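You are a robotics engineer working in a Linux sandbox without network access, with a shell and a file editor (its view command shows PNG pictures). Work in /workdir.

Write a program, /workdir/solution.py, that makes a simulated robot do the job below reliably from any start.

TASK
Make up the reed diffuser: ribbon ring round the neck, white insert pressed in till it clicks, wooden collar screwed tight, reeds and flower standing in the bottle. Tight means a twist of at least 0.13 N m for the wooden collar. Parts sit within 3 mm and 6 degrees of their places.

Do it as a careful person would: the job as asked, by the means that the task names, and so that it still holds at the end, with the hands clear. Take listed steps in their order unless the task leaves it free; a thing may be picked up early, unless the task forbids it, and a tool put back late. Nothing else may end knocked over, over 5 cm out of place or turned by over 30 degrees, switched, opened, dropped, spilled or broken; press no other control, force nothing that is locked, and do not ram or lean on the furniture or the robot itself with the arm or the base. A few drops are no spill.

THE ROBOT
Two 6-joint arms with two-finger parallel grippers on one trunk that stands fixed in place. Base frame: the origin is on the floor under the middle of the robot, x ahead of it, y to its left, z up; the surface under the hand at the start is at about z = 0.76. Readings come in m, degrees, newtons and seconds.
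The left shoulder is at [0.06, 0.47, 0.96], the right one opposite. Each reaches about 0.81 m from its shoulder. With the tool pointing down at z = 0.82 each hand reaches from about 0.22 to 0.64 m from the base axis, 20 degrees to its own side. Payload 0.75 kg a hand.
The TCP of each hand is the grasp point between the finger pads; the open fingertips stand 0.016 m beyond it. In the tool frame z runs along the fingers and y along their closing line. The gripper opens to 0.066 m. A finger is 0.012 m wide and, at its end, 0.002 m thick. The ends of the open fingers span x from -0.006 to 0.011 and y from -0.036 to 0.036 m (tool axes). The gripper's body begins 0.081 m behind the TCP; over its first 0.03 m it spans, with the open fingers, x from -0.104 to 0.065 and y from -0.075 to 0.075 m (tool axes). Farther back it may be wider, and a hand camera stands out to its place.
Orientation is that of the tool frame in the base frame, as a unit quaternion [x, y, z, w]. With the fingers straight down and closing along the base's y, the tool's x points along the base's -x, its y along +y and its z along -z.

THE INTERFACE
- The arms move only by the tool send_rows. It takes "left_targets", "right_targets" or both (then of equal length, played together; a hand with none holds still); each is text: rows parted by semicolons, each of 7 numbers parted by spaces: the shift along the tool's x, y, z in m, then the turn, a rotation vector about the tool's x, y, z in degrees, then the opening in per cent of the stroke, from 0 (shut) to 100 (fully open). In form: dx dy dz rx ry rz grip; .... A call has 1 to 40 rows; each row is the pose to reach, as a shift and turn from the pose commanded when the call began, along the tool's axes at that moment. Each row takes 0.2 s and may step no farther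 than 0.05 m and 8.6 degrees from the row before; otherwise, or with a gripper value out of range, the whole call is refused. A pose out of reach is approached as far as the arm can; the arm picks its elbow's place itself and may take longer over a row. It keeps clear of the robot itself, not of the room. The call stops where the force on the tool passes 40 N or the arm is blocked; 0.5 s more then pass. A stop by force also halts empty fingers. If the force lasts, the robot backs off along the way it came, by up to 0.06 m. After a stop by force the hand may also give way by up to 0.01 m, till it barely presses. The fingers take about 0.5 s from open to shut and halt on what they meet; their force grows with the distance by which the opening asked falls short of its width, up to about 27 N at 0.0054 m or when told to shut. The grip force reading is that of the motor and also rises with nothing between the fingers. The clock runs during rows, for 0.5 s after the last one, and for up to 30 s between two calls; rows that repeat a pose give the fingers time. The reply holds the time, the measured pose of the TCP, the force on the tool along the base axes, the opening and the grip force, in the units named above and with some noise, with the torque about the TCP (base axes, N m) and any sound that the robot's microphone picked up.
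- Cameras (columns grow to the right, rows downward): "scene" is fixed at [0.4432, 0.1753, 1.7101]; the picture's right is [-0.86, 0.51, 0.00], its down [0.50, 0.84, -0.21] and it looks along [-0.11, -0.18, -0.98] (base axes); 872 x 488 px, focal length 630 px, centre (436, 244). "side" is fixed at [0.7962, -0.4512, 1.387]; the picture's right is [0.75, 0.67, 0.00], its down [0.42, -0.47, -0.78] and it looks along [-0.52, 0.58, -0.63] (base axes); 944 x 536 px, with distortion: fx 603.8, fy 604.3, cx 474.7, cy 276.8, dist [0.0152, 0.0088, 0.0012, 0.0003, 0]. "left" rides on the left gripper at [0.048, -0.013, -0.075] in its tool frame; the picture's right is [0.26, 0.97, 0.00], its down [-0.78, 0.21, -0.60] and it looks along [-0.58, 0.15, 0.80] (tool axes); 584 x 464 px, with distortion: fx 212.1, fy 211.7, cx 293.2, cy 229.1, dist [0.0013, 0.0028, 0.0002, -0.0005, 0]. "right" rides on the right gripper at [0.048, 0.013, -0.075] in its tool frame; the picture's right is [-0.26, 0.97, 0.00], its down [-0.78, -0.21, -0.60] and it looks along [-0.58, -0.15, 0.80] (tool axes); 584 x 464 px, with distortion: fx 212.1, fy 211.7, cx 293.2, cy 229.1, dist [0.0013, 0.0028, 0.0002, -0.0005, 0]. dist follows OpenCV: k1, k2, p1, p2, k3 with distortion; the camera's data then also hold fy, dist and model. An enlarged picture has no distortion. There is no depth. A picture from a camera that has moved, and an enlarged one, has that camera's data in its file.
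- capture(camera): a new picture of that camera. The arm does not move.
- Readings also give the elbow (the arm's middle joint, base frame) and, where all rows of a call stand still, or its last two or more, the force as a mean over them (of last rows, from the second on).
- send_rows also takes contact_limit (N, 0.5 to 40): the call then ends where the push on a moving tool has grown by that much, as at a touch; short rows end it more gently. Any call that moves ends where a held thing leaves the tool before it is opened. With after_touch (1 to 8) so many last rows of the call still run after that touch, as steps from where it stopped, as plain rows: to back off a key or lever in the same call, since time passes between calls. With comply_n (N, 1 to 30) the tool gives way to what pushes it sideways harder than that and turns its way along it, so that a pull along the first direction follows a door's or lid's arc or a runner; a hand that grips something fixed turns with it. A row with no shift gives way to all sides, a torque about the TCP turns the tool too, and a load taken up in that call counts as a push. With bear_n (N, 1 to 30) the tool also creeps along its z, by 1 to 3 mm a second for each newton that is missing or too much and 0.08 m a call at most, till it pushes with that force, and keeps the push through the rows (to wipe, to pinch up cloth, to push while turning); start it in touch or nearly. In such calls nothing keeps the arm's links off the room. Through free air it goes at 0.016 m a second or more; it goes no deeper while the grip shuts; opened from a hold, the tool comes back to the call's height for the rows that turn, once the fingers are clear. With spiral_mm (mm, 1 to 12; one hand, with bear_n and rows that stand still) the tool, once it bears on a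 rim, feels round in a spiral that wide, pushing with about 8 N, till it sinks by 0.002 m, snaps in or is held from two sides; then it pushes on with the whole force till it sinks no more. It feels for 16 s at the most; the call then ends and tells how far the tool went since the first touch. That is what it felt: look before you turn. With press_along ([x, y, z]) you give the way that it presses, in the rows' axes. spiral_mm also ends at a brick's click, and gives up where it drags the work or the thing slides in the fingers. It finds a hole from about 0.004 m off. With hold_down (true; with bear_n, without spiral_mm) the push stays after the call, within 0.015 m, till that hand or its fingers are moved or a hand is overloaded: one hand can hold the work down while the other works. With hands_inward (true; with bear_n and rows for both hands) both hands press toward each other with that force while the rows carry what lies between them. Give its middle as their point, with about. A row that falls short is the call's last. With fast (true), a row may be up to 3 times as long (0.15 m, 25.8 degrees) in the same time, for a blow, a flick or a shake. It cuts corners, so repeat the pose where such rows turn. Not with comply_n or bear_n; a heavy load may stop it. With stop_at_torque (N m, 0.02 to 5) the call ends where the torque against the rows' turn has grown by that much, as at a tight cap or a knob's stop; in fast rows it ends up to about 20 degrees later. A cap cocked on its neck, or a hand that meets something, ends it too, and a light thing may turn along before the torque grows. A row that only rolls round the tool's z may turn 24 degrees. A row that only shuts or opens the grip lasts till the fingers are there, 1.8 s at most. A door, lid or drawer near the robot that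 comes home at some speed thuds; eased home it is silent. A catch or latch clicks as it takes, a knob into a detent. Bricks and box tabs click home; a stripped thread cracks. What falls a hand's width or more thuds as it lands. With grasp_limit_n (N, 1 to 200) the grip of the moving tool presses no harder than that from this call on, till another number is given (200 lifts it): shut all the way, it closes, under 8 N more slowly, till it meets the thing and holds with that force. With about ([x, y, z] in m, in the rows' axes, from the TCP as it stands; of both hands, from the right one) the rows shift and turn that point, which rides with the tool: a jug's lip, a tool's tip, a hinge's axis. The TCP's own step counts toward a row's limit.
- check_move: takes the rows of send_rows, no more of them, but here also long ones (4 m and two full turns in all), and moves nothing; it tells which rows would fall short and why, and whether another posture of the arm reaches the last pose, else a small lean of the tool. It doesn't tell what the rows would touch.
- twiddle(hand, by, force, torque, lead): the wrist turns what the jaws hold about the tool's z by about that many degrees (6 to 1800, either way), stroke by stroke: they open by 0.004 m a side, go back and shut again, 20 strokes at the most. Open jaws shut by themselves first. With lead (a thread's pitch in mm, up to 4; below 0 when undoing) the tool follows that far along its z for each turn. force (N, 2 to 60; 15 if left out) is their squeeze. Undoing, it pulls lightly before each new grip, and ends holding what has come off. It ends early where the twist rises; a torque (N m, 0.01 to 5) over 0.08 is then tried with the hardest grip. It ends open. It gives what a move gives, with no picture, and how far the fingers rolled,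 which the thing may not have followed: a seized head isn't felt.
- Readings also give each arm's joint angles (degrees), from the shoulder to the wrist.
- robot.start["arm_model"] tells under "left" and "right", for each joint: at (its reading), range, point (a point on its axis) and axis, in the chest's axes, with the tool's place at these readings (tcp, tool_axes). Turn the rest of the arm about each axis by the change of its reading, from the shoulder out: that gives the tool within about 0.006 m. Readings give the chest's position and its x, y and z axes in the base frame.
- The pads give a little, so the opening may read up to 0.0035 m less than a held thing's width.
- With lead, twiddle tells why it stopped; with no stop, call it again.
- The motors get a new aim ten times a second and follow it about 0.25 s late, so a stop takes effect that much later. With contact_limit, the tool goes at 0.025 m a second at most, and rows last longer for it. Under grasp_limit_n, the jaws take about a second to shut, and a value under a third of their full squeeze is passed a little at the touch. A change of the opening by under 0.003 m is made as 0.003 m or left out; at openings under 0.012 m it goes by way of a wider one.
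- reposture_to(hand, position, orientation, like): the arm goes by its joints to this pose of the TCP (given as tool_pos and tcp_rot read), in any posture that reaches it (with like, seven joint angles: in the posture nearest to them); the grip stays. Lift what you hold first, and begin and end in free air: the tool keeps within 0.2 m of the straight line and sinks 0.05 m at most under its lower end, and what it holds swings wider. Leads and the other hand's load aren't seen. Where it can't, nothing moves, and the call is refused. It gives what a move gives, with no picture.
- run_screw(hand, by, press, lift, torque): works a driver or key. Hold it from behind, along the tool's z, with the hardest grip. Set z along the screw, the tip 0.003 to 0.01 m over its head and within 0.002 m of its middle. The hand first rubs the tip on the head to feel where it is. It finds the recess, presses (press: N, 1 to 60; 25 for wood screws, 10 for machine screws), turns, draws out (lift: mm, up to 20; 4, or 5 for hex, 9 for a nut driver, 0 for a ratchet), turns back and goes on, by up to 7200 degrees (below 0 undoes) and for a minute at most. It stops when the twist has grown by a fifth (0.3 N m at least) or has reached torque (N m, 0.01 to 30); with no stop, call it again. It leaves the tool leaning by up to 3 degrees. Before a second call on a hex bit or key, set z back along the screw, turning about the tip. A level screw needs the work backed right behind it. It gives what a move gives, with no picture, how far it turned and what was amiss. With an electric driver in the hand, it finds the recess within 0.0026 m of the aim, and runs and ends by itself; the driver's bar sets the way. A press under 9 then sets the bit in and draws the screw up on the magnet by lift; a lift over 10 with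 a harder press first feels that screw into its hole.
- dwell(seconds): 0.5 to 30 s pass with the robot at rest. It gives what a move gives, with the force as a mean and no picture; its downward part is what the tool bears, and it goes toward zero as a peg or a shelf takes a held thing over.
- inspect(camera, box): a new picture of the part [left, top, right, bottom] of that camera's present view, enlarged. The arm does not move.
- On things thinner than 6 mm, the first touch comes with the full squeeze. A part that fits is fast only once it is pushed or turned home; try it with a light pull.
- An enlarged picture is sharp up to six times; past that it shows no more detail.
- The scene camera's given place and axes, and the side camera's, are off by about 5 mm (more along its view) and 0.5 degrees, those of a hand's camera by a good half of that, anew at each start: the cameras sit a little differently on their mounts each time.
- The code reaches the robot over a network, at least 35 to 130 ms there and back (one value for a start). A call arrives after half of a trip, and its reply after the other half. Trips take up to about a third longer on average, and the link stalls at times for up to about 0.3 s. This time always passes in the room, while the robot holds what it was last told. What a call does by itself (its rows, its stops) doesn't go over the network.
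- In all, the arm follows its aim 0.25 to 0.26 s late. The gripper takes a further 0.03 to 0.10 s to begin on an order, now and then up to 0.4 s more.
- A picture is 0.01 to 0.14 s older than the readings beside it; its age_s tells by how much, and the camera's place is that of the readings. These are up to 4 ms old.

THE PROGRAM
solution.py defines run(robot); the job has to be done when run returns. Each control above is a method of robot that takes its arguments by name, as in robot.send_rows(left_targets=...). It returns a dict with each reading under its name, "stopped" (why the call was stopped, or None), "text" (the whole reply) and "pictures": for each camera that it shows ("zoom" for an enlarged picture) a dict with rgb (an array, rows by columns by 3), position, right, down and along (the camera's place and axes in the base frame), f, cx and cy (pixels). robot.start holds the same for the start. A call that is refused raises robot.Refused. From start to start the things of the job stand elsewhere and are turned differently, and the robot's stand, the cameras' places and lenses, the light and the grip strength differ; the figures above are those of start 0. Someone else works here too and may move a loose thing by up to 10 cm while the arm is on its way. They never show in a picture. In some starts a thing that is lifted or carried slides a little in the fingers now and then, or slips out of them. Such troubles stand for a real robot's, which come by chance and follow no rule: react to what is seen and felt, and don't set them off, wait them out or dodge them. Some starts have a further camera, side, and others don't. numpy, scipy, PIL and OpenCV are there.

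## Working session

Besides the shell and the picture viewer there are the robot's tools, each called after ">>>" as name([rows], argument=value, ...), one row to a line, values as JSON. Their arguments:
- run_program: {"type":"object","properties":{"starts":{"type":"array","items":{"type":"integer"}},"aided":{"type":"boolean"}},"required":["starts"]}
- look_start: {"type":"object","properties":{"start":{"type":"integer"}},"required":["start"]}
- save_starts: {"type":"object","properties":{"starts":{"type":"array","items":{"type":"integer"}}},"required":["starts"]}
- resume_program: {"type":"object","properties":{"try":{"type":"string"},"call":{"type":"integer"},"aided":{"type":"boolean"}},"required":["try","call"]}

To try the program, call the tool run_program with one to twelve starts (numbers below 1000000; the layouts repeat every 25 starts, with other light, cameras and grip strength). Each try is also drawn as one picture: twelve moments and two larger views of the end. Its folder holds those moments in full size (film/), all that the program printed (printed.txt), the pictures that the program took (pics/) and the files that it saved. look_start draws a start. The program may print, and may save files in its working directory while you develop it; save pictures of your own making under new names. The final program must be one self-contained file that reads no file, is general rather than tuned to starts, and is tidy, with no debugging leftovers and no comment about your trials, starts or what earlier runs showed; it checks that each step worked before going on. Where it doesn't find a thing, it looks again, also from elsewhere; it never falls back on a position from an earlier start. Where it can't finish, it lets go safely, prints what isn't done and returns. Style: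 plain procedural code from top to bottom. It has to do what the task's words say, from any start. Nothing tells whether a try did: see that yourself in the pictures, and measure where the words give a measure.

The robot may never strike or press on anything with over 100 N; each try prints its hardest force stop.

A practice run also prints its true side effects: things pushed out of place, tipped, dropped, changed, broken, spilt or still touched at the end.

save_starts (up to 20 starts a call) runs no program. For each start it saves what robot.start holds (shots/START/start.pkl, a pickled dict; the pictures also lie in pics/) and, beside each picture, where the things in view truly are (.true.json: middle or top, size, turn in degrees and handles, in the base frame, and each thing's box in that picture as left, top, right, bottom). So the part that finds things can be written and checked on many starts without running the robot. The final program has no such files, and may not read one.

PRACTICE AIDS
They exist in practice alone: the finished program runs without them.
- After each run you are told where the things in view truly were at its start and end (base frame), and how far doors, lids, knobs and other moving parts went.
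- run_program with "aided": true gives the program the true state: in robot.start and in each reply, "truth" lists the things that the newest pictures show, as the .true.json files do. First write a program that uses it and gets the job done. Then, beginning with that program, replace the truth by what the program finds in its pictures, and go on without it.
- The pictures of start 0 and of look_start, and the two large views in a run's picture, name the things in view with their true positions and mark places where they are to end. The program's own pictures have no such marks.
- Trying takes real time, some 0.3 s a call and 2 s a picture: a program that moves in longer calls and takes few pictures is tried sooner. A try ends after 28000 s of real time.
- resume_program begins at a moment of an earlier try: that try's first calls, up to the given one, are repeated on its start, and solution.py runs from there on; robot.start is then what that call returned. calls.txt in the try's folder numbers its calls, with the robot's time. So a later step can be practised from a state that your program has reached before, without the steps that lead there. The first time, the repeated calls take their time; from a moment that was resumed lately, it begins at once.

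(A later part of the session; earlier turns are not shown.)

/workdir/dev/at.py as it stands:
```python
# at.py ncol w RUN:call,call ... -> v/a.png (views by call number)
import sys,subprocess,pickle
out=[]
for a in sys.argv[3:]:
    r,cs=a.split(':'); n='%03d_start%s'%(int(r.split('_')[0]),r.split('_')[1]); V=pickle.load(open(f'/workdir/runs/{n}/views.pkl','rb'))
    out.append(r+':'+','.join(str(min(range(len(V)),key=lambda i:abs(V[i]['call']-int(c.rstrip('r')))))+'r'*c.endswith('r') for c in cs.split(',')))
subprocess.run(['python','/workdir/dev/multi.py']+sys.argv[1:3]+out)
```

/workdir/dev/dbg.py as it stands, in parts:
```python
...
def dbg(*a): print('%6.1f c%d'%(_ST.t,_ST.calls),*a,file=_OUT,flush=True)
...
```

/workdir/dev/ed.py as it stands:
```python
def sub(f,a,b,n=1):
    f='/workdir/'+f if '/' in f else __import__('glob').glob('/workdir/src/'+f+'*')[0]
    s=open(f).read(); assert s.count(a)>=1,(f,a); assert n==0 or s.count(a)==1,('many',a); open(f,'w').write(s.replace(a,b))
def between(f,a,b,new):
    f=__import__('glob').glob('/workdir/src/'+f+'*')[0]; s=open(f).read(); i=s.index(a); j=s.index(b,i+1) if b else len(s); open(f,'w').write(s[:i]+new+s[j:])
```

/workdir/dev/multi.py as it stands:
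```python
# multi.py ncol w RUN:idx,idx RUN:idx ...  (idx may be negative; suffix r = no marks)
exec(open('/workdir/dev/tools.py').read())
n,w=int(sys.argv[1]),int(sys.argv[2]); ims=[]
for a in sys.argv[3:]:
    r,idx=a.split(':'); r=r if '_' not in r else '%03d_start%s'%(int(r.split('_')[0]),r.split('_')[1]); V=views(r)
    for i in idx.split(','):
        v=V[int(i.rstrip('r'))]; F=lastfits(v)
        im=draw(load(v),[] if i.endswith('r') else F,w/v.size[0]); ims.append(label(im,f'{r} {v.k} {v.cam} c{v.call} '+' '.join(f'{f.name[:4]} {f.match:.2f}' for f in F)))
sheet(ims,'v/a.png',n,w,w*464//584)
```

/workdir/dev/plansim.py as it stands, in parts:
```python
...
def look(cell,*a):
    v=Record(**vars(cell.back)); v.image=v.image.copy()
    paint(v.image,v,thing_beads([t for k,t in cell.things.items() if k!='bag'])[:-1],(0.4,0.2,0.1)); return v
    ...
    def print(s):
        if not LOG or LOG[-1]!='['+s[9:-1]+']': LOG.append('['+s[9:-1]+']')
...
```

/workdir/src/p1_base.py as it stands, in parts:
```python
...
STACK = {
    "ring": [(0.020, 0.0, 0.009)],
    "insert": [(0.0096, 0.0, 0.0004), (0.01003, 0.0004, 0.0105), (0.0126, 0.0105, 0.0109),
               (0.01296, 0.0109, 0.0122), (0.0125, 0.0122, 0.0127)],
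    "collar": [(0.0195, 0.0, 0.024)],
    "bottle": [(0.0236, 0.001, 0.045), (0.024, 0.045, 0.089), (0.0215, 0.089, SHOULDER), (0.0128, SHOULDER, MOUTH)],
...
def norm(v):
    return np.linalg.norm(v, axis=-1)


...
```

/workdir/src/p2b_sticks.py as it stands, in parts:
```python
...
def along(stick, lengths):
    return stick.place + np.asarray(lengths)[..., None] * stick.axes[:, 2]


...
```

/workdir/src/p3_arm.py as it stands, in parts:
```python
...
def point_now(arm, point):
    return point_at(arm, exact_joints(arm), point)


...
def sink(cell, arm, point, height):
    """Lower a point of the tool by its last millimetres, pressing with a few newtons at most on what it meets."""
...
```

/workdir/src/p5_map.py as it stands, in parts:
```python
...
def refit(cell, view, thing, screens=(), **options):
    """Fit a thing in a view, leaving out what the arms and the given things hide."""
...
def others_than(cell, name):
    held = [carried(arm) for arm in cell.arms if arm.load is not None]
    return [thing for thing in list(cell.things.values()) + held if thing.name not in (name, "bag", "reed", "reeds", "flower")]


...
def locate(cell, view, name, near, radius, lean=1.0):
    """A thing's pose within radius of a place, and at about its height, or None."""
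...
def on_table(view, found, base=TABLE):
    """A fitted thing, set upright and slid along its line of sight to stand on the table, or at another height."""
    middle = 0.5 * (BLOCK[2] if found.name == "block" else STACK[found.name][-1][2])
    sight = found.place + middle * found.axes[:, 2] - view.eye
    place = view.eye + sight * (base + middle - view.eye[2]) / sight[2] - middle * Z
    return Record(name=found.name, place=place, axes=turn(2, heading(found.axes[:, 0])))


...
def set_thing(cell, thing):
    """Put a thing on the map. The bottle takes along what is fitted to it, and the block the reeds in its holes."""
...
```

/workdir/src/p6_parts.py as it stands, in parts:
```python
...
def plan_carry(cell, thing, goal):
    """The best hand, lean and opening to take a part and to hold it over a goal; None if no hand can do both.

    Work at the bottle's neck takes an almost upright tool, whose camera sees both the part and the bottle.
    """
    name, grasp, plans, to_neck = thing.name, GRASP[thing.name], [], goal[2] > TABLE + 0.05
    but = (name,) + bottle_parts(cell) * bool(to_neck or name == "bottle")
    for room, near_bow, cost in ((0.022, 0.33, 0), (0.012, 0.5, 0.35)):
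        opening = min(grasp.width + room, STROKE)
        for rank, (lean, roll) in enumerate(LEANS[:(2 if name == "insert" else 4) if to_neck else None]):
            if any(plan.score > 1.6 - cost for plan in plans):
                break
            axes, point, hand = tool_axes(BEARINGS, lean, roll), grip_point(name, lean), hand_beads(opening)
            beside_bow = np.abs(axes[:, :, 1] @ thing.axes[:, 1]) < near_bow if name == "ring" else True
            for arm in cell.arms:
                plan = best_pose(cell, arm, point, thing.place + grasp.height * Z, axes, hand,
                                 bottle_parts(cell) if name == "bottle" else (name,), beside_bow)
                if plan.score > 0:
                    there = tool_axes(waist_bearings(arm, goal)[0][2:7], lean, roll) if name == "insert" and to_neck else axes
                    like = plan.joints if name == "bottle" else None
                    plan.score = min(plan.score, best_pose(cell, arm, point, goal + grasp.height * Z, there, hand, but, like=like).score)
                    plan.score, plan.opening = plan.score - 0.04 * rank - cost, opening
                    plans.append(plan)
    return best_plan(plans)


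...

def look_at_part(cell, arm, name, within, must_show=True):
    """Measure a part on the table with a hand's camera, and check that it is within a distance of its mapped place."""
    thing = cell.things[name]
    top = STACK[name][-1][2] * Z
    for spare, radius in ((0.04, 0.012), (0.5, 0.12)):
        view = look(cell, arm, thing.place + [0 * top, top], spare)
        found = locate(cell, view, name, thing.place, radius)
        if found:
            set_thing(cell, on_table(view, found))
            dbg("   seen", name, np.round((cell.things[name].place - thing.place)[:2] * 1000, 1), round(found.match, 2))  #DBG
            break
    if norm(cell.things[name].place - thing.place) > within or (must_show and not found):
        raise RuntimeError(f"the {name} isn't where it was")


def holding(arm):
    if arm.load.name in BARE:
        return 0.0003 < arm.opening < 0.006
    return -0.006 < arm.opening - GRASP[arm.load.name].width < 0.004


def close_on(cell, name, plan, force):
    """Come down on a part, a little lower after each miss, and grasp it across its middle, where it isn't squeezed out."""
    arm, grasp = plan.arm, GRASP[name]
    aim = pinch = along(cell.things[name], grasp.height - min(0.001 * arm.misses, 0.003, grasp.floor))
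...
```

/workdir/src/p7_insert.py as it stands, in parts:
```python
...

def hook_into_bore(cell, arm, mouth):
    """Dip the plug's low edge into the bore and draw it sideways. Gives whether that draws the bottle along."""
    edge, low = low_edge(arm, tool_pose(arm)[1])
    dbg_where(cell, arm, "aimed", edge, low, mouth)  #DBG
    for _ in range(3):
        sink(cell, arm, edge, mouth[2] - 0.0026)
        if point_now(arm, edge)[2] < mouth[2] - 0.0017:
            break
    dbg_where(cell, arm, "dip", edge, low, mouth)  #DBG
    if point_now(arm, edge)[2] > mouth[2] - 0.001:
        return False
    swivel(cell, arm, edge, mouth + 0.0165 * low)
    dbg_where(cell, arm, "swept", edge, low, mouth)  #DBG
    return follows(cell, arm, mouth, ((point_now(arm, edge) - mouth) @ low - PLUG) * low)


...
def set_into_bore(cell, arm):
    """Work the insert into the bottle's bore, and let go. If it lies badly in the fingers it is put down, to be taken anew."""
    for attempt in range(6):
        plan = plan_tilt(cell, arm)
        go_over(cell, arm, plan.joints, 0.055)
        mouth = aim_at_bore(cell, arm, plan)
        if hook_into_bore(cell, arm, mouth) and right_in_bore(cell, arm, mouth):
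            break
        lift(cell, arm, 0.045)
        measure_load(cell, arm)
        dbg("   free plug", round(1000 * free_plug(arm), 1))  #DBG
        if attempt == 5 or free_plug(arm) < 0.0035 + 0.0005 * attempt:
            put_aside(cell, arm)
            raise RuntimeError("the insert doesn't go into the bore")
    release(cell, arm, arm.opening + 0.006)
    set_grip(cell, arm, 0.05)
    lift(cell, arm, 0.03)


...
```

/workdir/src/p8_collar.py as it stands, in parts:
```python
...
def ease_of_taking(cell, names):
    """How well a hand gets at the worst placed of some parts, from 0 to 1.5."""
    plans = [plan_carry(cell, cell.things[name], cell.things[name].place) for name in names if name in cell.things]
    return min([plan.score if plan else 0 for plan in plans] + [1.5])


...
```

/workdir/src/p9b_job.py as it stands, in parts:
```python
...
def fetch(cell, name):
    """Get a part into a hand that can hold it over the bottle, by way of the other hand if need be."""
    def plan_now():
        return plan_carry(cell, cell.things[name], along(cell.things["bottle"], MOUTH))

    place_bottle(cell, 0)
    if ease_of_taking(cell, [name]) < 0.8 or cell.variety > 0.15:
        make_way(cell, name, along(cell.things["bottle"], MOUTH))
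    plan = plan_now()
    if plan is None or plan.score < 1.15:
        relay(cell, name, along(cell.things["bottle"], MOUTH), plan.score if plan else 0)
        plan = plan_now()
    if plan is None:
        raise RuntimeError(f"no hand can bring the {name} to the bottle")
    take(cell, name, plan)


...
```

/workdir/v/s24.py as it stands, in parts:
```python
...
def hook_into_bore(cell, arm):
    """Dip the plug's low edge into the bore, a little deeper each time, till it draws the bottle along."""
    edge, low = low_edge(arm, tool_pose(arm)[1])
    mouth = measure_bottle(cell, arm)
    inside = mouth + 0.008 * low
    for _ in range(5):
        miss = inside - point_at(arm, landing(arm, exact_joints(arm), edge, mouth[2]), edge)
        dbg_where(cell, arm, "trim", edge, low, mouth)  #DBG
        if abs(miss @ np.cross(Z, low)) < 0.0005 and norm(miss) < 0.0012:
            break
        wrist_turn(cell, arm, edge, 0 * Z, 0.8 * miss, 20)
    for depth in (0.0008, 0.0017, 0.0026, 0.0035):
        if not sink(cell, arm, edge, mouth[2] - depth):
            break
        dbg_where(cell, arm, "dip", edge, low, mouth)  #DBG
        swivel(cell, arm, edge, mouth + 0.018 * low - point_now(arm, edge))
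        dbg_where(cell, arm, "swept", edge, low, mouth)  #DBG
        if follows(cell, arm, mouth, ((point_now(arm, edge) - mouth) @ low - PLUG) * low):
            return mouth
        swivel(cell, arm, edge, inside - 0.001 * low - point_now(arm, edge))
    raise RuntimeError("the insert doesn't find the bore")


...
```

```bash
cd /workdir && python dev/at.py 3 560 79_59:87,93,101 79_52:168,169,186; grep -E "take ring" -A16 runs/079_start69/out.txt | sed -n 18,50p | cut -c1-170; sed -n '/c10[0-4] /p' runs/079_start59/calls.txt | cut -c1-200 | head; grep -n "cell.*STACK\|^STACK" -A8 src/p1_base.py | head -40
```

```text
 183.6 c115    seen ring [2.  1.2] 0.91
 183.6 c115    line_up [ 2.6 -0.6 -0. ] [-0.3 -0.3 -0.2]
 186.6 c119    seen ring [-0.5  1.3] 0.92
 186.6 c119    line_up [ 2.1  0.1 -0. ] [-0.3 -0.2 -0.2]
 188.0 c120    line_up [-1.4  1.  -0. ] [-0.1  0.9  0.4]
 189.2 c121    line_up [ 0.6 -0.1 -0. ] [-0.3  0.4  0.2]
 191.9 c124    at grasp [-1.8388 -0.0595  0.6161] 1.0
 194.1 c125    opening 0.0382
 194.1 c125    lift [35. 29. 34. 39. 41. 42. 41. 37. 32. 38.]
 195.7 c127    swung ring 0.89 [ 0.3 -2.6 -2.1] [-1.2  4.4]
 195.7 c127    travel left 1 3 [45. 31. 65.  2. 78. -1.] [0.047 0.047]
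 199.6 c128    TEXT left heard: thud | stopped in row 13 (left hand): the held thing left the tool; the commanded pose is now the measured one
 199.6 c128 TROUBLE the left hand was stopped in row 13 (left hand): the held thing left the tool; the commanded pose is now the measured one
 199.6 c129    TRUE ring [ 0.6806 -0.1788  0.7615] yaw 126.0 tilt 3
--
 205.9 c141 take ring right [ 20.  59.  56.  33.  33. 134.] 40 1.41
 217.9 c142    travel right 0 2 [ 20.  54.  56.  33.  33. 134.] [0.221 0.054]
 222.5 c144    seen ring [ 2.1 -0.3] 0.94
 222.5 c144    line_up [ 3.4  3.5 -0. ] [ 0.7 -0.4 -0.4]
 224.5 c145    line_up [-0.9 -1.6 -0. ] [-0.5  0.8  0.1]
 226.4 c148    seen ring [-0.4  0.1] 0.92
 226.4 c148    line_up [-1. -1. -0.] [-0.3  0.3  0.1]
 227.8 c149    line_up [-1.1 -0.4 -0. ] [-0.   0.3  0.3]
 230.7 c152    at grasp [-0.8753  0.9032 -1.5994] -0.0
 232.7 c153    opening 0.0382
 232.7 c153    lift [29. 28. 28. 26. 24. 24. 25. 27. 28. 26.]
 234.3 c155    swung ring 0.96 [ 2.4  1.  -2.5] [-3.5 -1.8]
 234.3 c155    travel right 19 4 [52. 36. 98. 71. 26. 82.] [0.069 0.022]
 242.8 c156    line_up [ 1.2  2.1 -0. ] [ 0.2  0.5 -0.3]
 251.4 c166    seen ring [-0.2 -2.7] 0.95
 251.4 c166 take ring left [ 59.  47.  71.   3.  61. -47.] 0 1.97
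 252.6 c167    travel right 9 3 [ -9. -29. 108.   4.  83.  -8.] [0.024 0.221]
 258.5 c168    travel left 1 3 [ 59.  41.  71.   3.  61. -47.] [0.22 0.05]
20:STACK = {
21-    "ring": [(0.020, 0.0, 0.009)],
22-    "insert": [(0.0096, 0.0, 0.0004), (0.01003, 0.0004, 0.0105), (0.0126, 0.0105, 0.0109),
23-               (0.01296, 0.0109, 0.0122), (0.0125, 0.0122, 0.0127)],
24-    "collar": [(0.0195, 0.0, 0.024)],
25-    "bottle": [(0.0236, 0.001, 0.045), (0.024, 0.045, 0.089), (0.0215, 0.089, SHOULDER), (0.0128, SHOULDER, MOUTH)],
26-}
27-SEAT = {"ring": 0.0915, "insert": 0.1078, "collar": 0.104, "reeds": 0.0, "flower": 0.004}
28-HOLE = {"ring": 0.0144, "insert": 0.007, "collar": 0.009}
```

View /workdir/v/a.png

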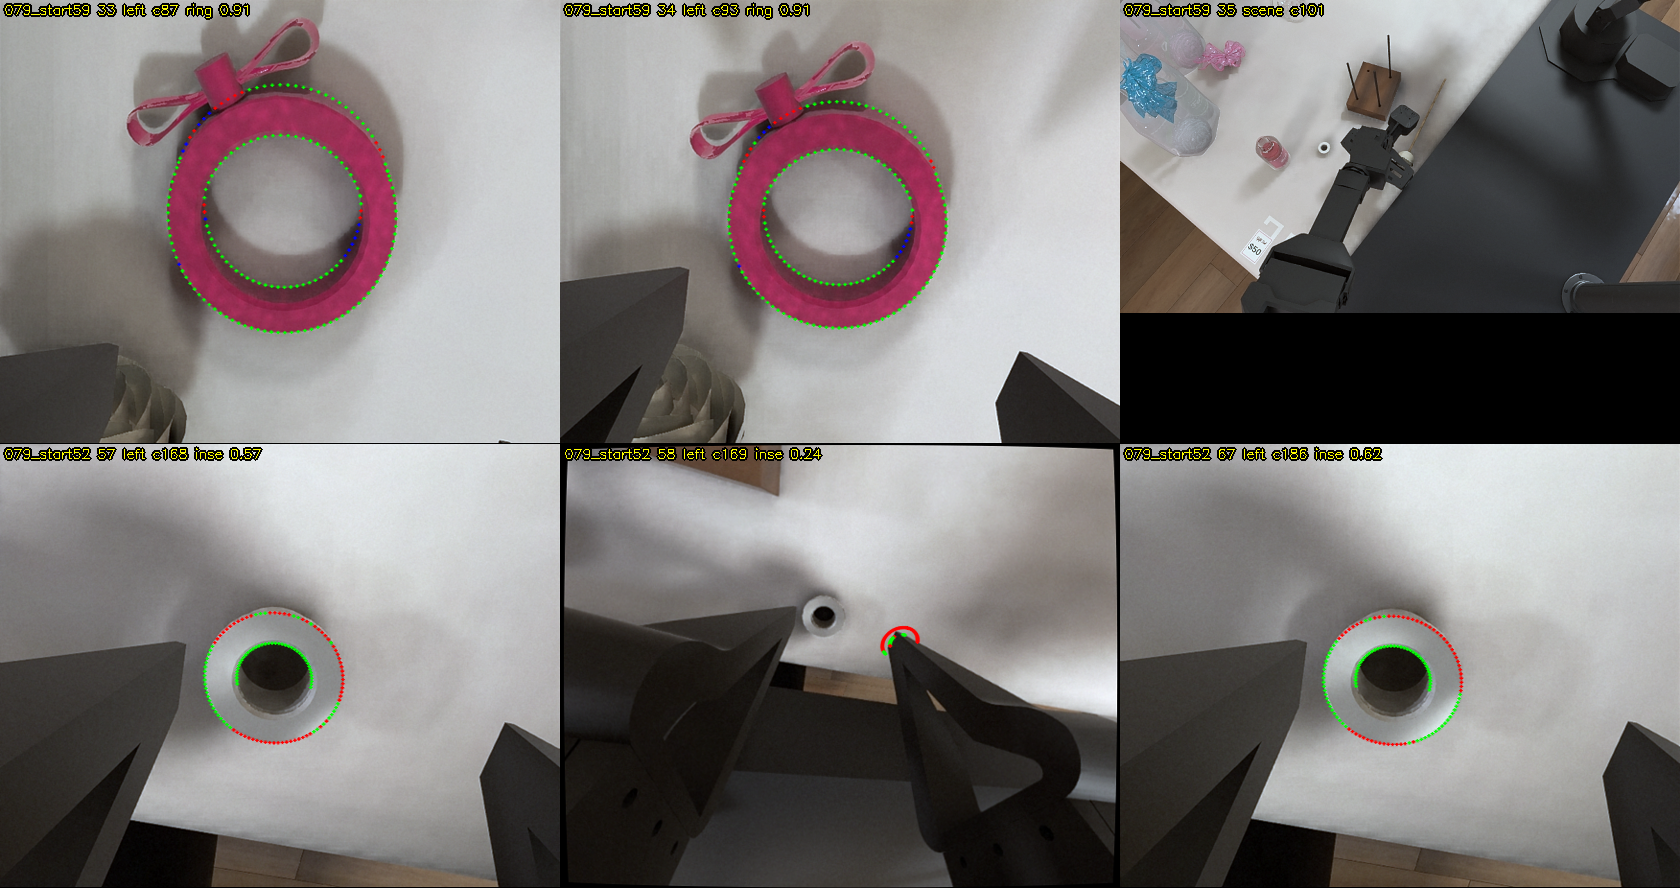

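```bash
cd /workdir && sed -n 95,104p runs/079_start59/calls.txt | cut -c1-260; cat > solution.py <<'E'
import cv2, numpy as np
def run(robot):
    ims=[]
    def shot():
        r=robot.inspect(camera='left',box=[150,90,450,330]); ims.append(cv2.resize(r['pictures']['zoom']['rgb'][:,:,::-1],(560,448)))
    shot()
    for g in (68,63,59,50,0):
        r=robot.send_rows(left_targets='0 0 0 0 0 0 %d'%g,grasp_limit_n=12); print(g,r['left_opening'],r['left_tool_pos'],r['left_wrist_force'],[ (t['centre'],t['tilt']) for t in r.get('truth',[]) if 'ring' in t['name']]); shot()
    cv2.imwrite('x.png',np.vstack([np.hstack(ims[:3]),np.hstack(ims[3:])]))
E
```

```text
95 197.9 s send_rows
96 198.7 s send_rows
97 199.5 s send_rows
98 200.3 s send_rows
99 201.1 s send_rows
100 204.8 s send_rows
101 204.9 s capture
102 205.7 s send_rows
103 207.2 s send_rows
104 209.6 s send_rows
```

>>> resume_program(try="079_start59", call=99)

```text
start 59: the program ran to its end; ended at 209 s after 11 calls; force stops 0; side effects: rd ring is still touched; picture: runs/080_start59/film.png
truly, at the start (base frame, m): diffuser bottle middle [0.315, 0.109, 0.819], turned -98.0 degrees; ribbon ring middle [0.247, 0.03, 0.764], turned -141.0 degrees; reed middle [0.335, -0.082, 0.859], turned -71.0 degrees; reed middle [0.36, -0.153, 0.859], turned -71.0 degrees; reed middle [0.385, -0.065, 0.859], turned -71.0 degrees; wood flower middle [0.243, -0.12, 0.772], turned -168.0 degrees; neck insert middle [0.377, 0.06, 0.766], turned -33.0 degrees; wooden collar middle [0.264, 0.185, 0.772], turned -175.0 degrees; fern gift bow middle [0.603, 0.191, 0.986], turned -88.0 degrees; reed block middle [0.372, -0.109, 0.777], turned -71.0 degrees; 50 dollar hang tag middle [0.353,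 0.287, 0.76], turned -177.0 degrees; 35 dollar hang tag middle [0.295, 0.287, 0.76], turned 180.0 degrees; fern gift bag front handle middle [0.621, 0.195, 1.003], turned -88.0 degrees; 25 dollar hang tag middle [0.238, 0.287, 0.76], turned 177.0 degrees; clear cap middle [0.65, 0.159, 0.934], turned -86.0 degrees; fern gift bag back handle middle [0.667, 0.2, 1.009], turned -90.0 degrees
truly, at the end (base frame, m): diffuser bottle middle [0.439, 0.138, 0.819], turned -84.0 degrees; ribbon ring middle [0.248, 0.018, 0.779], turned -91.0 degrees; reed middle [0.335, -0.082, 0.859], turned -71.0 degrees; reed middle [0.36, -0.153, 0.859], turned -71.0 degrees; reed middle [0.385, -0.065, 0.859], turned -71.0 degrees; wood flower middle [0.242, -0.123, 0.772], turned -168.0 degrees; neck insert middle [0.377, 0.06, 0.766], turned -33.0 degrees; wooden collar middle [0.264, 0.185, 0.772], turned -175.0 degrees; reed block middle [0.372, -0.109, 0.777], turned -71.0 degrees; 25 dollar hang tag middle [0.238, 0.287, 0.76], turned 177.0 degrees; 35 dollar hang tag middle [0.295, 0.287, 0.76], turned 180.0 degrees; 50 dollar hang tag middle [0.353, 0.287, 0.76], turned -177.0 degrees; packed bath pouf middle [0.596, 0.217, 0.815], turned -86.0 degrees; tape backing middle [0.524, -0.436, 0.76], its own corners [[0.56, -0.416, 0.76], [0.486, -0.42, 0.76], [0.488, -0.456, 0.76], [0.563, -0.452, 0.76]], 100% lying open; body mist bottle middle [0.65, 0.159, 0.855], turned -86.0 degrees; fern gift bag middle [0.636, 0.201, 0.861]
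68 0.0448 [0.2481, 0.034, 0.7763] [-1.6, 2.1, 2.2] []
63 0.0419 [0.2483, 0.0342, 0.7758] [-1.4, 3.5, 3.0] []
59 0.0389 [0.2486, 0.0342, 0.7755] [-0.9, 3.6, 3.8] []
50 0.0326 [0.249, 0.0344, 0.7754] [-1.8, 4.5, 3.4] []
0 0.0085 [0.2508, 0.0349, 0.7754] [-0.4, 1.7, 3.4] []
```

View /workdir/runs/080_start59/x.png

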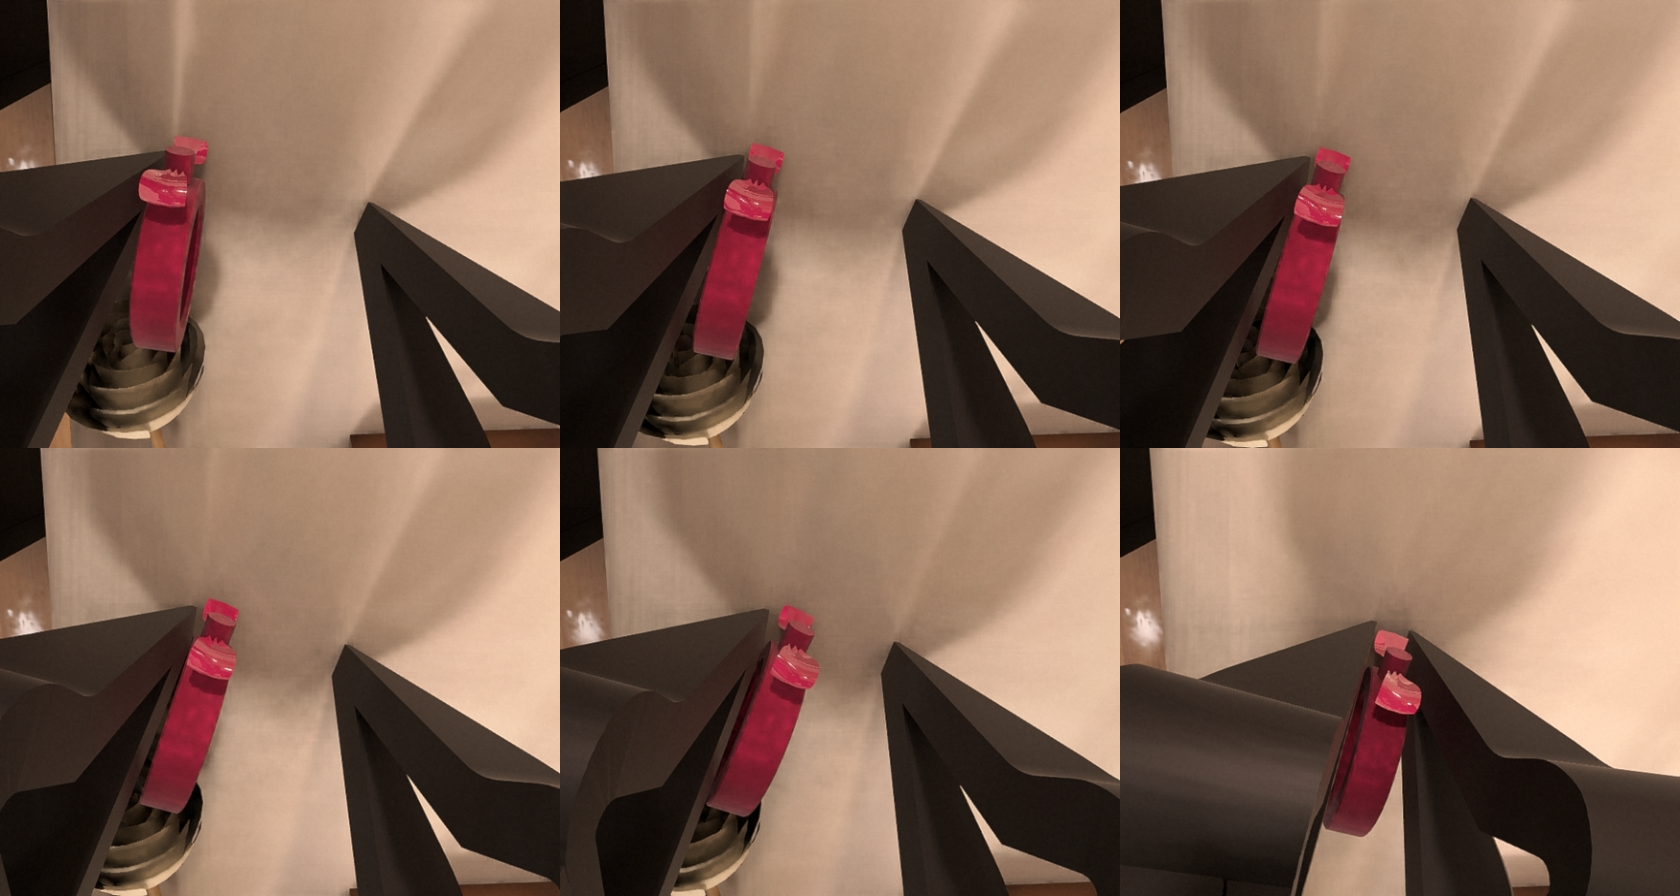

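```bash
cd /workdir && for s in 52 53 60 65; do echo == $s; grep -E "take insert|aimed|dip \[|swept|follows|back \[|free plug" runs/079_start$s/out.txt | tail -n +1 | awk '{ $1=""; printf "%s |", $0; if ($0 ~ /free plug|take/) printf "\n"}' | sed 's/  */ /g' | grep -v "^ c[0-9]* take[^|]*|$" | cut -c1-330; echo; done; grep -E "TROUBLE" -B9 runs/079_start61/out.txt | cut -c1-140;  grep -E "TROUBLE" -B3 runs/079_start65/out.txt | cut -c1-140; grep -E "TROUBLE the hand missed" -B6 runs/079_start56/out.txt | cut -c1-140; grep -n "^BOW" -A4 src/p1_base.py src/p2_vision.py
```

```text
== 52
 c309 aimed [ 5.1 -0.4 1.8] 16.8 (17, 0.889) (0, 0.819) | c321 dip [6.1 1.7 2.3] 16.6 (17, 0.89) (0, 0.819) | c323 free plug 7.1 |
 c345 aimed [5.8 0.4 3.8] 16.5 (17, 0.891) (0, 0.819) | c354 dip [ 6.4 1. -2.4] 16.6 (17, 0.885) (0, 0.819) | c357 swept [15.8 0.7 -0.9] 16.5 (17, 0.886) (3, 0.82) | c358 follows [0.22 0.65] 5.2 5.5 | c373 back [11.7 -0.9 -6.8] 2.9 (4, 0.879) (1, 0.819) |

== 53
 c139 aimed [ 6.2 -1. 3.4] 16.2 (16, 0.89) (0, 0.819) | c155 dip [ 6.3 -0.6 -0.5] 16.2 (17, 0.887) (0, 0.819) | c157 free plug -0.1 |
 c210 aimed [5.8 1.6 0.5] 16.2 (16, 0.887) (0, 0.819) | c227 dip [ 5.9 0.8 -1.6] 16.2 (16, 0.885) (0, 0.819) | c232 swept [14.8 1.2 -1.2] 16.4 (17, 0.885) (2, 0.82) | c233 follows [0.45 0.71] 3.8 3.5 | c247 back [12. 0.1 -6.2] 2.6 (3, 0.878) (0, 0.819) |

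== 60
 c171 aimed [ 5.3 -0.6 1.1] 16.0 (16, 0.888) (0, 0.819) | c174 dip [ 5.6 1.3 -2.4] 15.9 (16, 0.885) (0, 0.819) | c177 swept [16.5 -0.9 4.7] 15.8 (15, 0.892) (0, 0.819) | c178 follows [0.75 0.49] -0.4 6.7 | c180 free plug 7.9 |
 c198 aimed [6.7 0.1 2.8] 15.5 (15, 0.89) (0, 0.819) | c202 dip [ 6.6 -0.2 -3.3] 15.7 (16, 0.884) (0, 0.819) | c207 swept [16.4 -1.1 -0.2] 15.6 (16, 0.887) (0, 0.819) | c208 follows [0.77 0.5 ] 0.0 7.0 | c210 free plug 8.0 |
 c229 aimed [ 5.6 -0.4 0.8] 15.3 (15, 0.888) (0, 0.819) | c233 dip [ 5.5 1. -2.3] 15.3 (15, 0.885) (0, 0.819) | c235 swept [14.9 0.9 1.9] 15.1 (15, 0.889) (0, 0.819) | c236 follows [0.77 0.46] 0.1 5.3 | c238 free plug 8.1 |
 c260 aimed [ 5.8 -0.2 1.4] 16.5 (16, 0.889) (0, 0.819) | c269 dip [ 5.9 1.4 -2.4] 16.4 (16, 0.885) (0, 0.819) | c272 swept [16. 1.5 -1.8] 16.5 (16, 0.886) (3, 0.82) | c273 follows [0.45 0.61] 6.3 6.3 | c285 back [10.1 -0.3 -4. ] 3.0 (3, 0.881) (0, 0.819) | c288 free plug 7.9 |
 c308 aimed [ 6.5 -0.2 3.3] 16.6 (16, 0.892) (0, 0.819) | c316 dip [ 6.2 0.9 -3.4] 16.7 (16, 0.885) (0, 0.819) | c319 swept [16. 0.4 -1.5] 16.6 (16, 0.887) (3, 0.82) | c320 follows [0.42 0.81] 6.9 6.4 | c340 back [10.7 -1. -6.4] 3.0 (10, 0.88) (0, 0.819) |

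== 65
 c168 aimed [5.9 0.4 1.5] 15.8 (16, 0.888) (0, 0.819) | c179 dip [6. 0.6 2.1] 15.7 (16, 0.889) (0, 0.819) | c181 free plug 7.2 |
 c199 aimed [ 7. -0.5 1.5] 16.8 (17, 0.889) (0, 0.819) | c218 dip [ 6.5 -0.7 -1.7] 17.0 (17, 0.886) (0, 0.819) | c221 swept [18.5 0.3 1.1] 16.9 (17, 0.888) (0, 0.819) | c222 follows [0.57 0.33] 0.0 7.9 | c224 free plug 7.1 |
 c240 aimed [6.3 0.2 3.2] 16.9 (17, 0.89) (0, 0.819) | c250 dip [6.4 0.8 2.4] 16.9 (17, 0.889) (0, 0.819) | c252 free plug 7.1 |
 c273 aimed [ 6. -0.3 0.8] 16.9 (17, 0.888) (0, 0.819) | c278 dip [ 5.9 -1. -2.4] 17.0 (17, 0.885) (1, 0.819) | c281 swept [16. -1.3 -1.5] 17.1 (17, 0.886) (3, 0.82) | c282 follows [0.46 0.53] 5.3 5.1 | c294 back [12.2 -0.3 -7.5] 3.2 (5, 0.878) (1, 0.819) |

 176.0 c104    line_up [ 0.5 -1.1 -0. ] [-0.1  0.1  0. ]
 177.3 c105    line_up [-0.6  0.5 -0. ] [0.5 0.4 0.2]
 178.5 c106    line_up [-0.9 -0.1 -0. ] [0.3 0.5 0.2]
 179.9 c107    line_up [-0.  -0.4 -0. ] [0.2 0.2 0. ]
 181.7 c110    swung ring 0.71 [-0.  -0.9  0.1] [ 0.4 -0. ]
 181.7 c110    entered [-1.4  1.3 -6.5] 6.4
 188.2 c116    seen bottle [ 0.4 -0.2] 0.77
 188.2 c117    on neck ring 0.29 [ 1.  -0.9  1.4] [-0.  0.]
 188.2 c117    TRUE ring [0.3814 0.1594 0.8515] yaw -152.0 tilt 0
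 188.2 c117 TROUBLE the ring doesn't sit right on the bottle
 474.9 c372    travel left 1 3 [ -8. -29. 108.   3.  81.  -7.] [0.044 0.221]
 479.2 c373    travel right 0 2 [30. 44. 75. 69. 77. 58.] [0.222 0.022]
 482.8 c375    side view 0.22 [ 3.3 -2.3  5.7]
 482.8 c375 TROUBLE the bottle isn't where it was
 819.9 c652    travel left 1 3 [38. 56. 43. 28. 62. 18.] [0.222 0.03 ]
 824.4 c654    seen flower [-0.6  2.8 -0.1]
 825.9 c655    line_up [ 1.6 -1.2 -0. ] [-0.4 -0.2  0.9]
 827.2 c656    line_up [ 0.1  1.1 -0. ] [ 0.2 -0.1  0.4]
 831.4 c660    at stick False [-0.2 -1.8  0.5]
 832.7 c661    opening 0.0
 832.7 c661 TROUBLE the hand missed the flower
src/p1_base.py:29:BOW = np.array([[x, y, 0.0045] for x in np.arange(-0.018, 0.019, 0.003) for y in (-0.023, -0.025)])
src/p1_base.py-30-BLOCK = np.array([0.110, 0.090, 0.034])
src/p1_base.py-31-REED_HOLES = [np.array([x, y, 0.0]) for x in (-0.038, 0.038) for y in (-0.026, 0.026)]
src/p1_base.py-32-REED, STEM, HEAD = 0.190, 0.200, 0.036
src/p1_base.py-33-
```

```bash
cd /workdir && cat > v/e.py <<'E'
exec(open('/workdir/dev/ed.py').read())
between('p6','def look_at_part','def holding','''def look_at_part(cell, arm, name, within, must_show=True):
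    """Measure a part on the table with a hand's camera, and check that it is within a distance of its mapped place.

    If it shows clearly nowhere, as in the hand's shadow, a fainter match at that very place will do.
    """
    thing, views = cell.things[name], []
    for spare, radius in ((0.04, 0.012), (0.5, 0.12)):
        views.append(look(cell, arm, along(thing, [0, STACK[name][-1][2]]), spare))
        found = locate(cell, views[-1], name, thing.place, radius)
        if found:
            set_thing(cell, on_table(views[-1], found))
            break
    else:
        found = refit(cell, views[0], thing, others_than(cell, name), reach=0.003, lean=1.0)
        if found.match > 0.5 and norm(on_table(views[0], found).place - thing.place) < 0.004:
            set_thing(cell, on_table(views[0], found))
        elif must_show:
            raise RuntimeError(f"the {name} isn't where it was")
    dbg("   seen", name, np.round((cell.things[name].place - thing.place)[:2] * 1000, 1), round(found.match, 2))  #DBG
    if norm(cell.things[name].place - thing.place) > within:
        raise RuntimeError(f"the {name} isn't where it was")


''')
sub('p6','for room, near_bow, cost in ((0.022, 0.33, 0), (0.012, 0.5, 0.35)):','for room, cost in ((0.022, 0), (0.013, 0.35)):')
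sub('p6','< near_bow if name','< 0.3 if name')
sub('p9b','ease_of_taking(cell, [name]) < 0.8','ease_of_taking(cell, [name]) < 1.15')
sub('p7','def hook_into_bore(cell, arm, mouth):','def hook_into_bore(cell, arm, mouth, depth):')
sub('p7','sink(cell, arm, edge, mouth[2] - 0.0026)\n        if point_now(arm, edge)[2] < mouth[2] - 0.0017:','sink(cell, arm, edge, mouth[2] - depth)\n        if point_now(arm, edge)[2] < mouth[2] - depth + 0.0009:')
sub('p7','if hook_into_bore(cell, arm, mouth) and','if hook_into_bore(cell, arm, mouth, 0.0026 + 0.0007 * min(attempt, 2)) and')
E
python v/e.py; python dev/at.py 3 560 79_61:117,146 79_65:375 79_56:654,660 79_53:157
```

```text
(no output)
```

View /workdir/v/a.png

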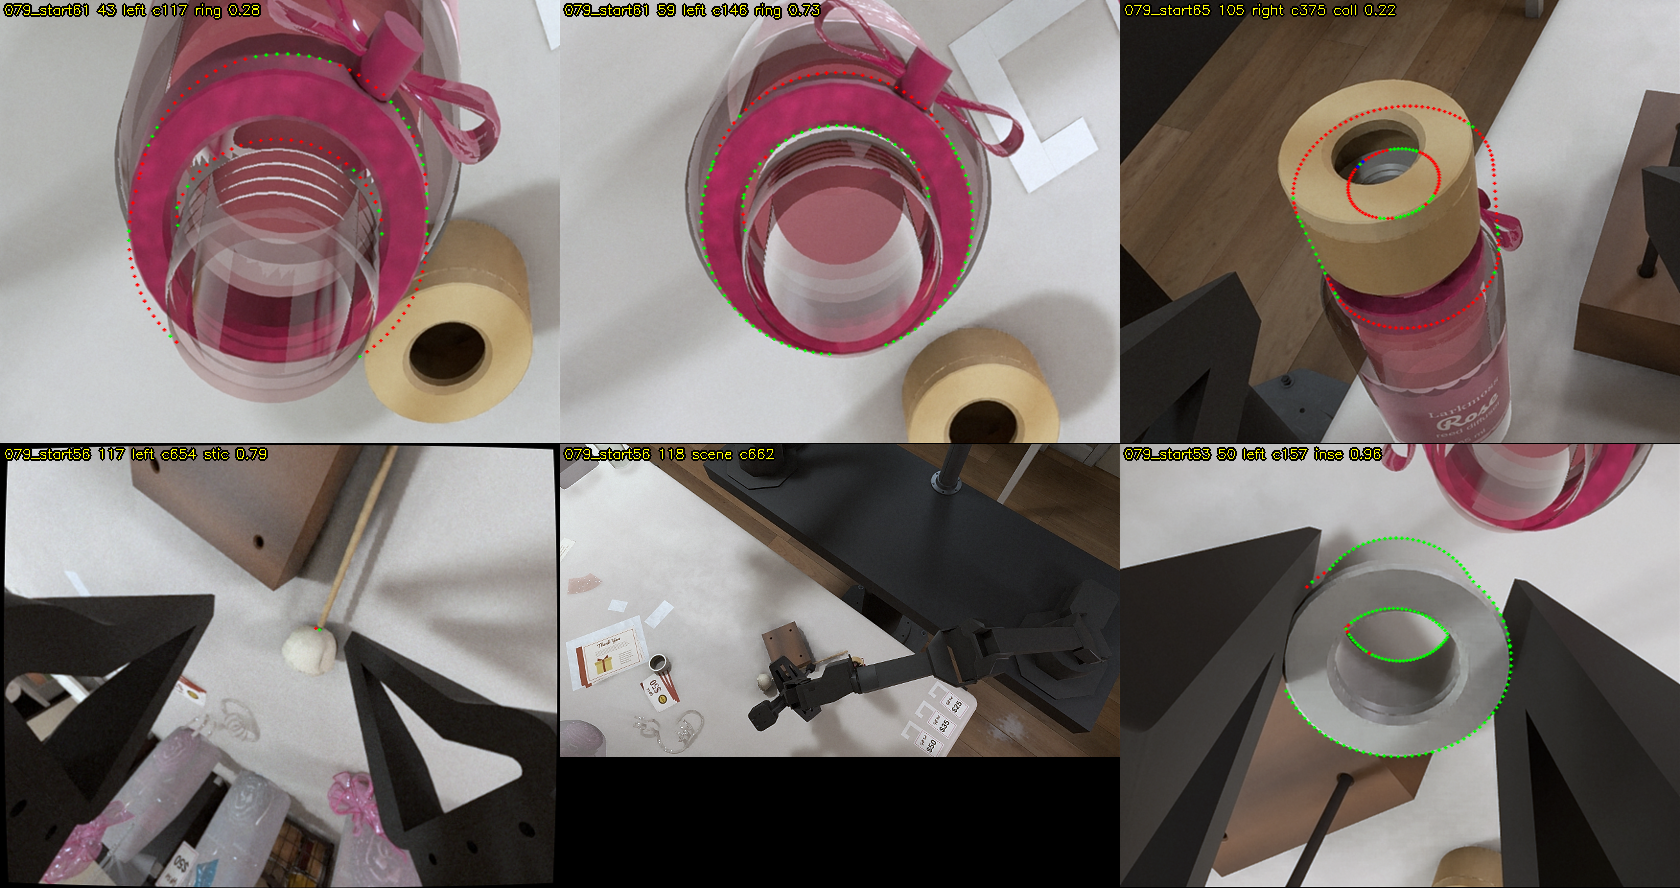

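```bash
cd /workdir && cat dev/tools.py | cut -c1-220; grep -n "def fit" -A48 src/p2_vision.py; grep -n "def dbg_fit" -A6 dev/dbg.py; grep -n "def dbg_look" -A8 dev/dbg.py
```

```text
import pickle, json, glob, sys, os
sys.path.insert(0,'/workdir/dev')
from sheet import sheet
for f in sorted(glob.glob('/workdir/src/p*.py')): exec(compile(open(f).read(),f,'exec'))
np.set_printoptions(precision=4,suppress=True,linewidth=200)
NAMES={'ring':'ribbon ring','insert':'neck insert','collar':'wooden collar','bottle':'diffuser bottle','block':'reed block','flower':'wood flower'}
def rawview(p,white=None): return make_view(p,np.array(p['position']),np.c_[p['right'],p['down'],p['along']],white)
def loadpic(f):
    f=f.replace('.png','')
    p={k:(np.array(v) if isinstance(v,list) else v) for k,v in json.load(open(f+'.json')).items()}; p['rgb']=cv2.imread(f+'.png')[:,:,::-1]; return p
def start_truth(s):
    T={}
    for f in glob.glob(f'/workdir/shots/{s%25}/pics/*.true.json'):
        for t in json.load(open(f))['things']:
            for k,n in NAMES.items():
                if t['name']==n: T[k]=t
    return T
def draw(view,fits,scale=1,crop=False):
    im=np.clip(view.image[:,:,::-1]*190,0,255).astype('u1')
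    if crop:
        P=np.vstack([f.debug[0] for f in fits if hasattr(f,'debug')] or [view.size[None]/2]); P=np.clip(P,0,view.size-1)
        c=(P.min(0)+P.max(0))/2; r=max(np.ptp(P,axis=0).max()*0.6,15); scale=crop/2/r; o=c-r
    else: o=np.zeros(2)
    im=cv2.warpAffine(im,np.array([[scale,0,-o[0]*scale],[0,scale,-o[1]*scale]]),(crop,crop) if crop else tuple((view.size*scale).astype(int)),flags=cv2.INTER_CUBIC)
    for f in fits:
        if not hasattr(f,'debug'): continue
        for a,b,g,u in zip(*f.debug[:4]):
            cv2.circle(im,tuple(np.round(np.clip((a-o)*scale,-1e4,1e4)*16).astype(int)),18,(0,255,0) if g else (0,0,255) if u else (255,0,0),-1,cv2.LINE_AA,4)
    return im
def label(im,t):
    cv2.putText(im,t,(4,14),0,0.45,(0,0,0),3); cv2.putText(im,t,(4,14),0,0.45,(0,255,255),1); return im
def rundir(n): return glob.glob(f'/workdir/runs/{int(n):03d}_*')[0] if '_' not in str(n) else f'/workdir/runs/{n}'
def views(n):
    out=[]
    for k,v in enumerate(pickle.load(open(rundir(n)+'/views.pkl','rb'))):
        v=Record(**v); v.png=v.image; v.k=k; v.fits=[Record(**f) for f in v.fits]; v.things={a:Record(**t) for a,t in v.things.items()}; v.image=None; out.append(v)
    return out
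def load(v):
    if v.image is None: v.image=(cv2.imdecode(v.png,1)/v.white).astype('f4')
    return v
def lastfits(v): return list({f.name:f for f in v.fits}.values())
def truth_cell(s):
    st=pickle.load(open(f'/workdir/shots/{s}/start.pkl','rb')); cell=make_cell(Record(start=st)); T=start_truth(s)
    for k,t in T.items():
        c=np.array(t['centre'])
        if k=='flower':
            d=turn(2,t['yaw']-90)@turn(1,t['tilt']-90)@X; cell.things[k]=Record(name=k,place=c-0.118*d,axes=swing(Z,d))
        else: set_thing(cell,Record(name=k,place=np.r_[c[:2],TABLE],axes=turn(2,t['yaw']),full=[0,1,2]))
    for f in glob.glob(f'/workdir/shots/{s}/pics/*.true.json'):
        for t in json.load(open(f))['things']:
            if t['name'].endswith('gift bow'): cell.things['bag']=Record(name='bag',place=np.array([t['centre'][0]+0.03,t['centre'][1],TABLE]),axes=np.eye(3))
    for a in cell.arms: a.aim=a.joints=rest_posture(a)
    return cell
def dbg_trace(*a): pass
def dbg(*a): pass
294:def fit(view, thing, reach=0.004, slack=(0.02, 0.02, 0.02), lean=5.0, edges_of=None, hidden=None):
295-    """Refine a thing's pose until its outline lies on the picture's edges.
296-
297-    The pose may move by about slack and lean. The result tells which share of the visible
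298-    outline was matched, and how sharply the picture fixes the pose.
299-    """
300-    place, axes = thing.place.copy(), thing.axes.copy()
301-    prior = np.diag(1 / np.r_[slack, np.radians([lean, lean, 10.0 if thing.name == "block" else 0.01])] ** 2)
302-    result = Record(**{**vars(thing), "match": 0.0, "count": 0})
303-    for share in (1, 1, 0.6, 0.35, 0.2, 0, 0):
304-        edges = (edges_of or outline)(thing.name, (view.eye - place) @ axes)
305-        points = place + edges[:, :3] @ axes.T
306-        if hidden is not None:
307-            keep = ~hidden(points)
308-            edges, points = edges[keep], points[keep]
309-        if len(points) < 12:
310-            return result
311-        scale = view.focal[0] / np.median(norm(points - view.eye))
312-        width = max(round(share * reach * scale), 2)
313-        normal, offset, found, usable = find_edges(
314-            view, points, edges[:, 3:6] @ axes.T, edges[:, 6:9] @ axes.T, edges[:, 9:], width, share > 0.3)
315-        if found.sum() < 12:
316-            return result
317-        pixels = project(view, points)
318-        moves = [np.broadcast_to(e, points.shape) for e in np.eye(3)] + [np.cross(e, points - place) for e in axes.T]
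319-        jacobian = np.stack([np.sum((project(view, points + 1e-5 * m) - pixels) * normal, axis=1) for m in moves], 1) / 1e-5
320-        gone = np.r_[place - thing.place, Rotation.from_matrix(thing.axes.T @ axes).as_rotvec()]
321-        step = np.zeros(6)
322-        for spread in np.array([1, 0.6, 0.4, 0.25, 0.25]) * max(width, 2.5):
323-            weight = found / (1 + ((offset - jacobian @ step) / spread) ** 2) ** 2 / max(1.5, width / 2) ** 2
324-            sharp = jacobian.T @ (weight[:, None] * jacobian)
325-            step = np.linalg.solve(sharp + prior, jacobian.T @ (weight * offset) - prior @ gone)
326-        place, axes = place + step[:3], axes @ spin(step[3:])
327-    good = found & (np.abs(offset - jacobian @ step) < max(1.0, 0.00025 * scale))
328-    vars(result).update(place=place, axes=axes, match=good.sum() / max(usable.sum(), 0.5 * len(points)),
329-                        count=int(good.sum()), sharp=sharp)
330-    result.debug = (pixels, pixels + offset[:, None] * normal, good, usable, edges)  #DBG
331-    return result
332-
40:def dbg_fit(cell,v,f):
41-    v.fits.append({k:x for k,x in vars(f).items() if k in('name','place','axes','match','count','debug','good')})
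42-def dbg_calibration(cell,res):
43-    e=[(t.place-true_place(k))[:2]*1000 for k,t in cell.things.items() if k in LANDMARKS and true_place(k) is not None]
44-    dbg('   calib n',len(res),'res',np.percentile(norm(res),[50,90,100]).round(1),'err',np.round(e,1).tolist())
45-def dbg_state(cell):
46-    return dict(arms=[vars(a) for a in cell.arms],cell={k:v for k,v in vars(cell).items() if k not in('robot','arms','sightings')})
35:def dbg_look(cell,v):
36-    v.index=len(_VIEWS); v.fits=[]
37-    a=v.arm
38-    _VIEWS.append(dict(t=_ST.t,call=_ST.calls,image=np.round(v.image*v.white).astype('u1'),white=v.white,eye=v.eye,axes=v.axes,focal=v.focal,centre=v.centre,size=v.size,screens=v.screens,
39-        cam=a.side if a else 'scene',tool=tool_pose(a) if a else None,opening=a.opening if a else None,fits=v.fits,truth=dict(_ST.truth),reeds=list(_ST.reeds),things={k:dict(name=t.name,place=t.place,axes=t.axes) for k,t in cell.things.items()}))
40-def dbg_fit(cell,v,f):
41-    v.fits.append({k:x for k,x in vars(f).items() if k in('name','place','axes','match','count','debug','good')})
42-def dbg_calibration(cell,res):
43-    e=[(t.place-true_place(k))[:2]*1000 for k,t in cell.things.items() if k in LANDMARKS and true_place(k) is not None]
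```

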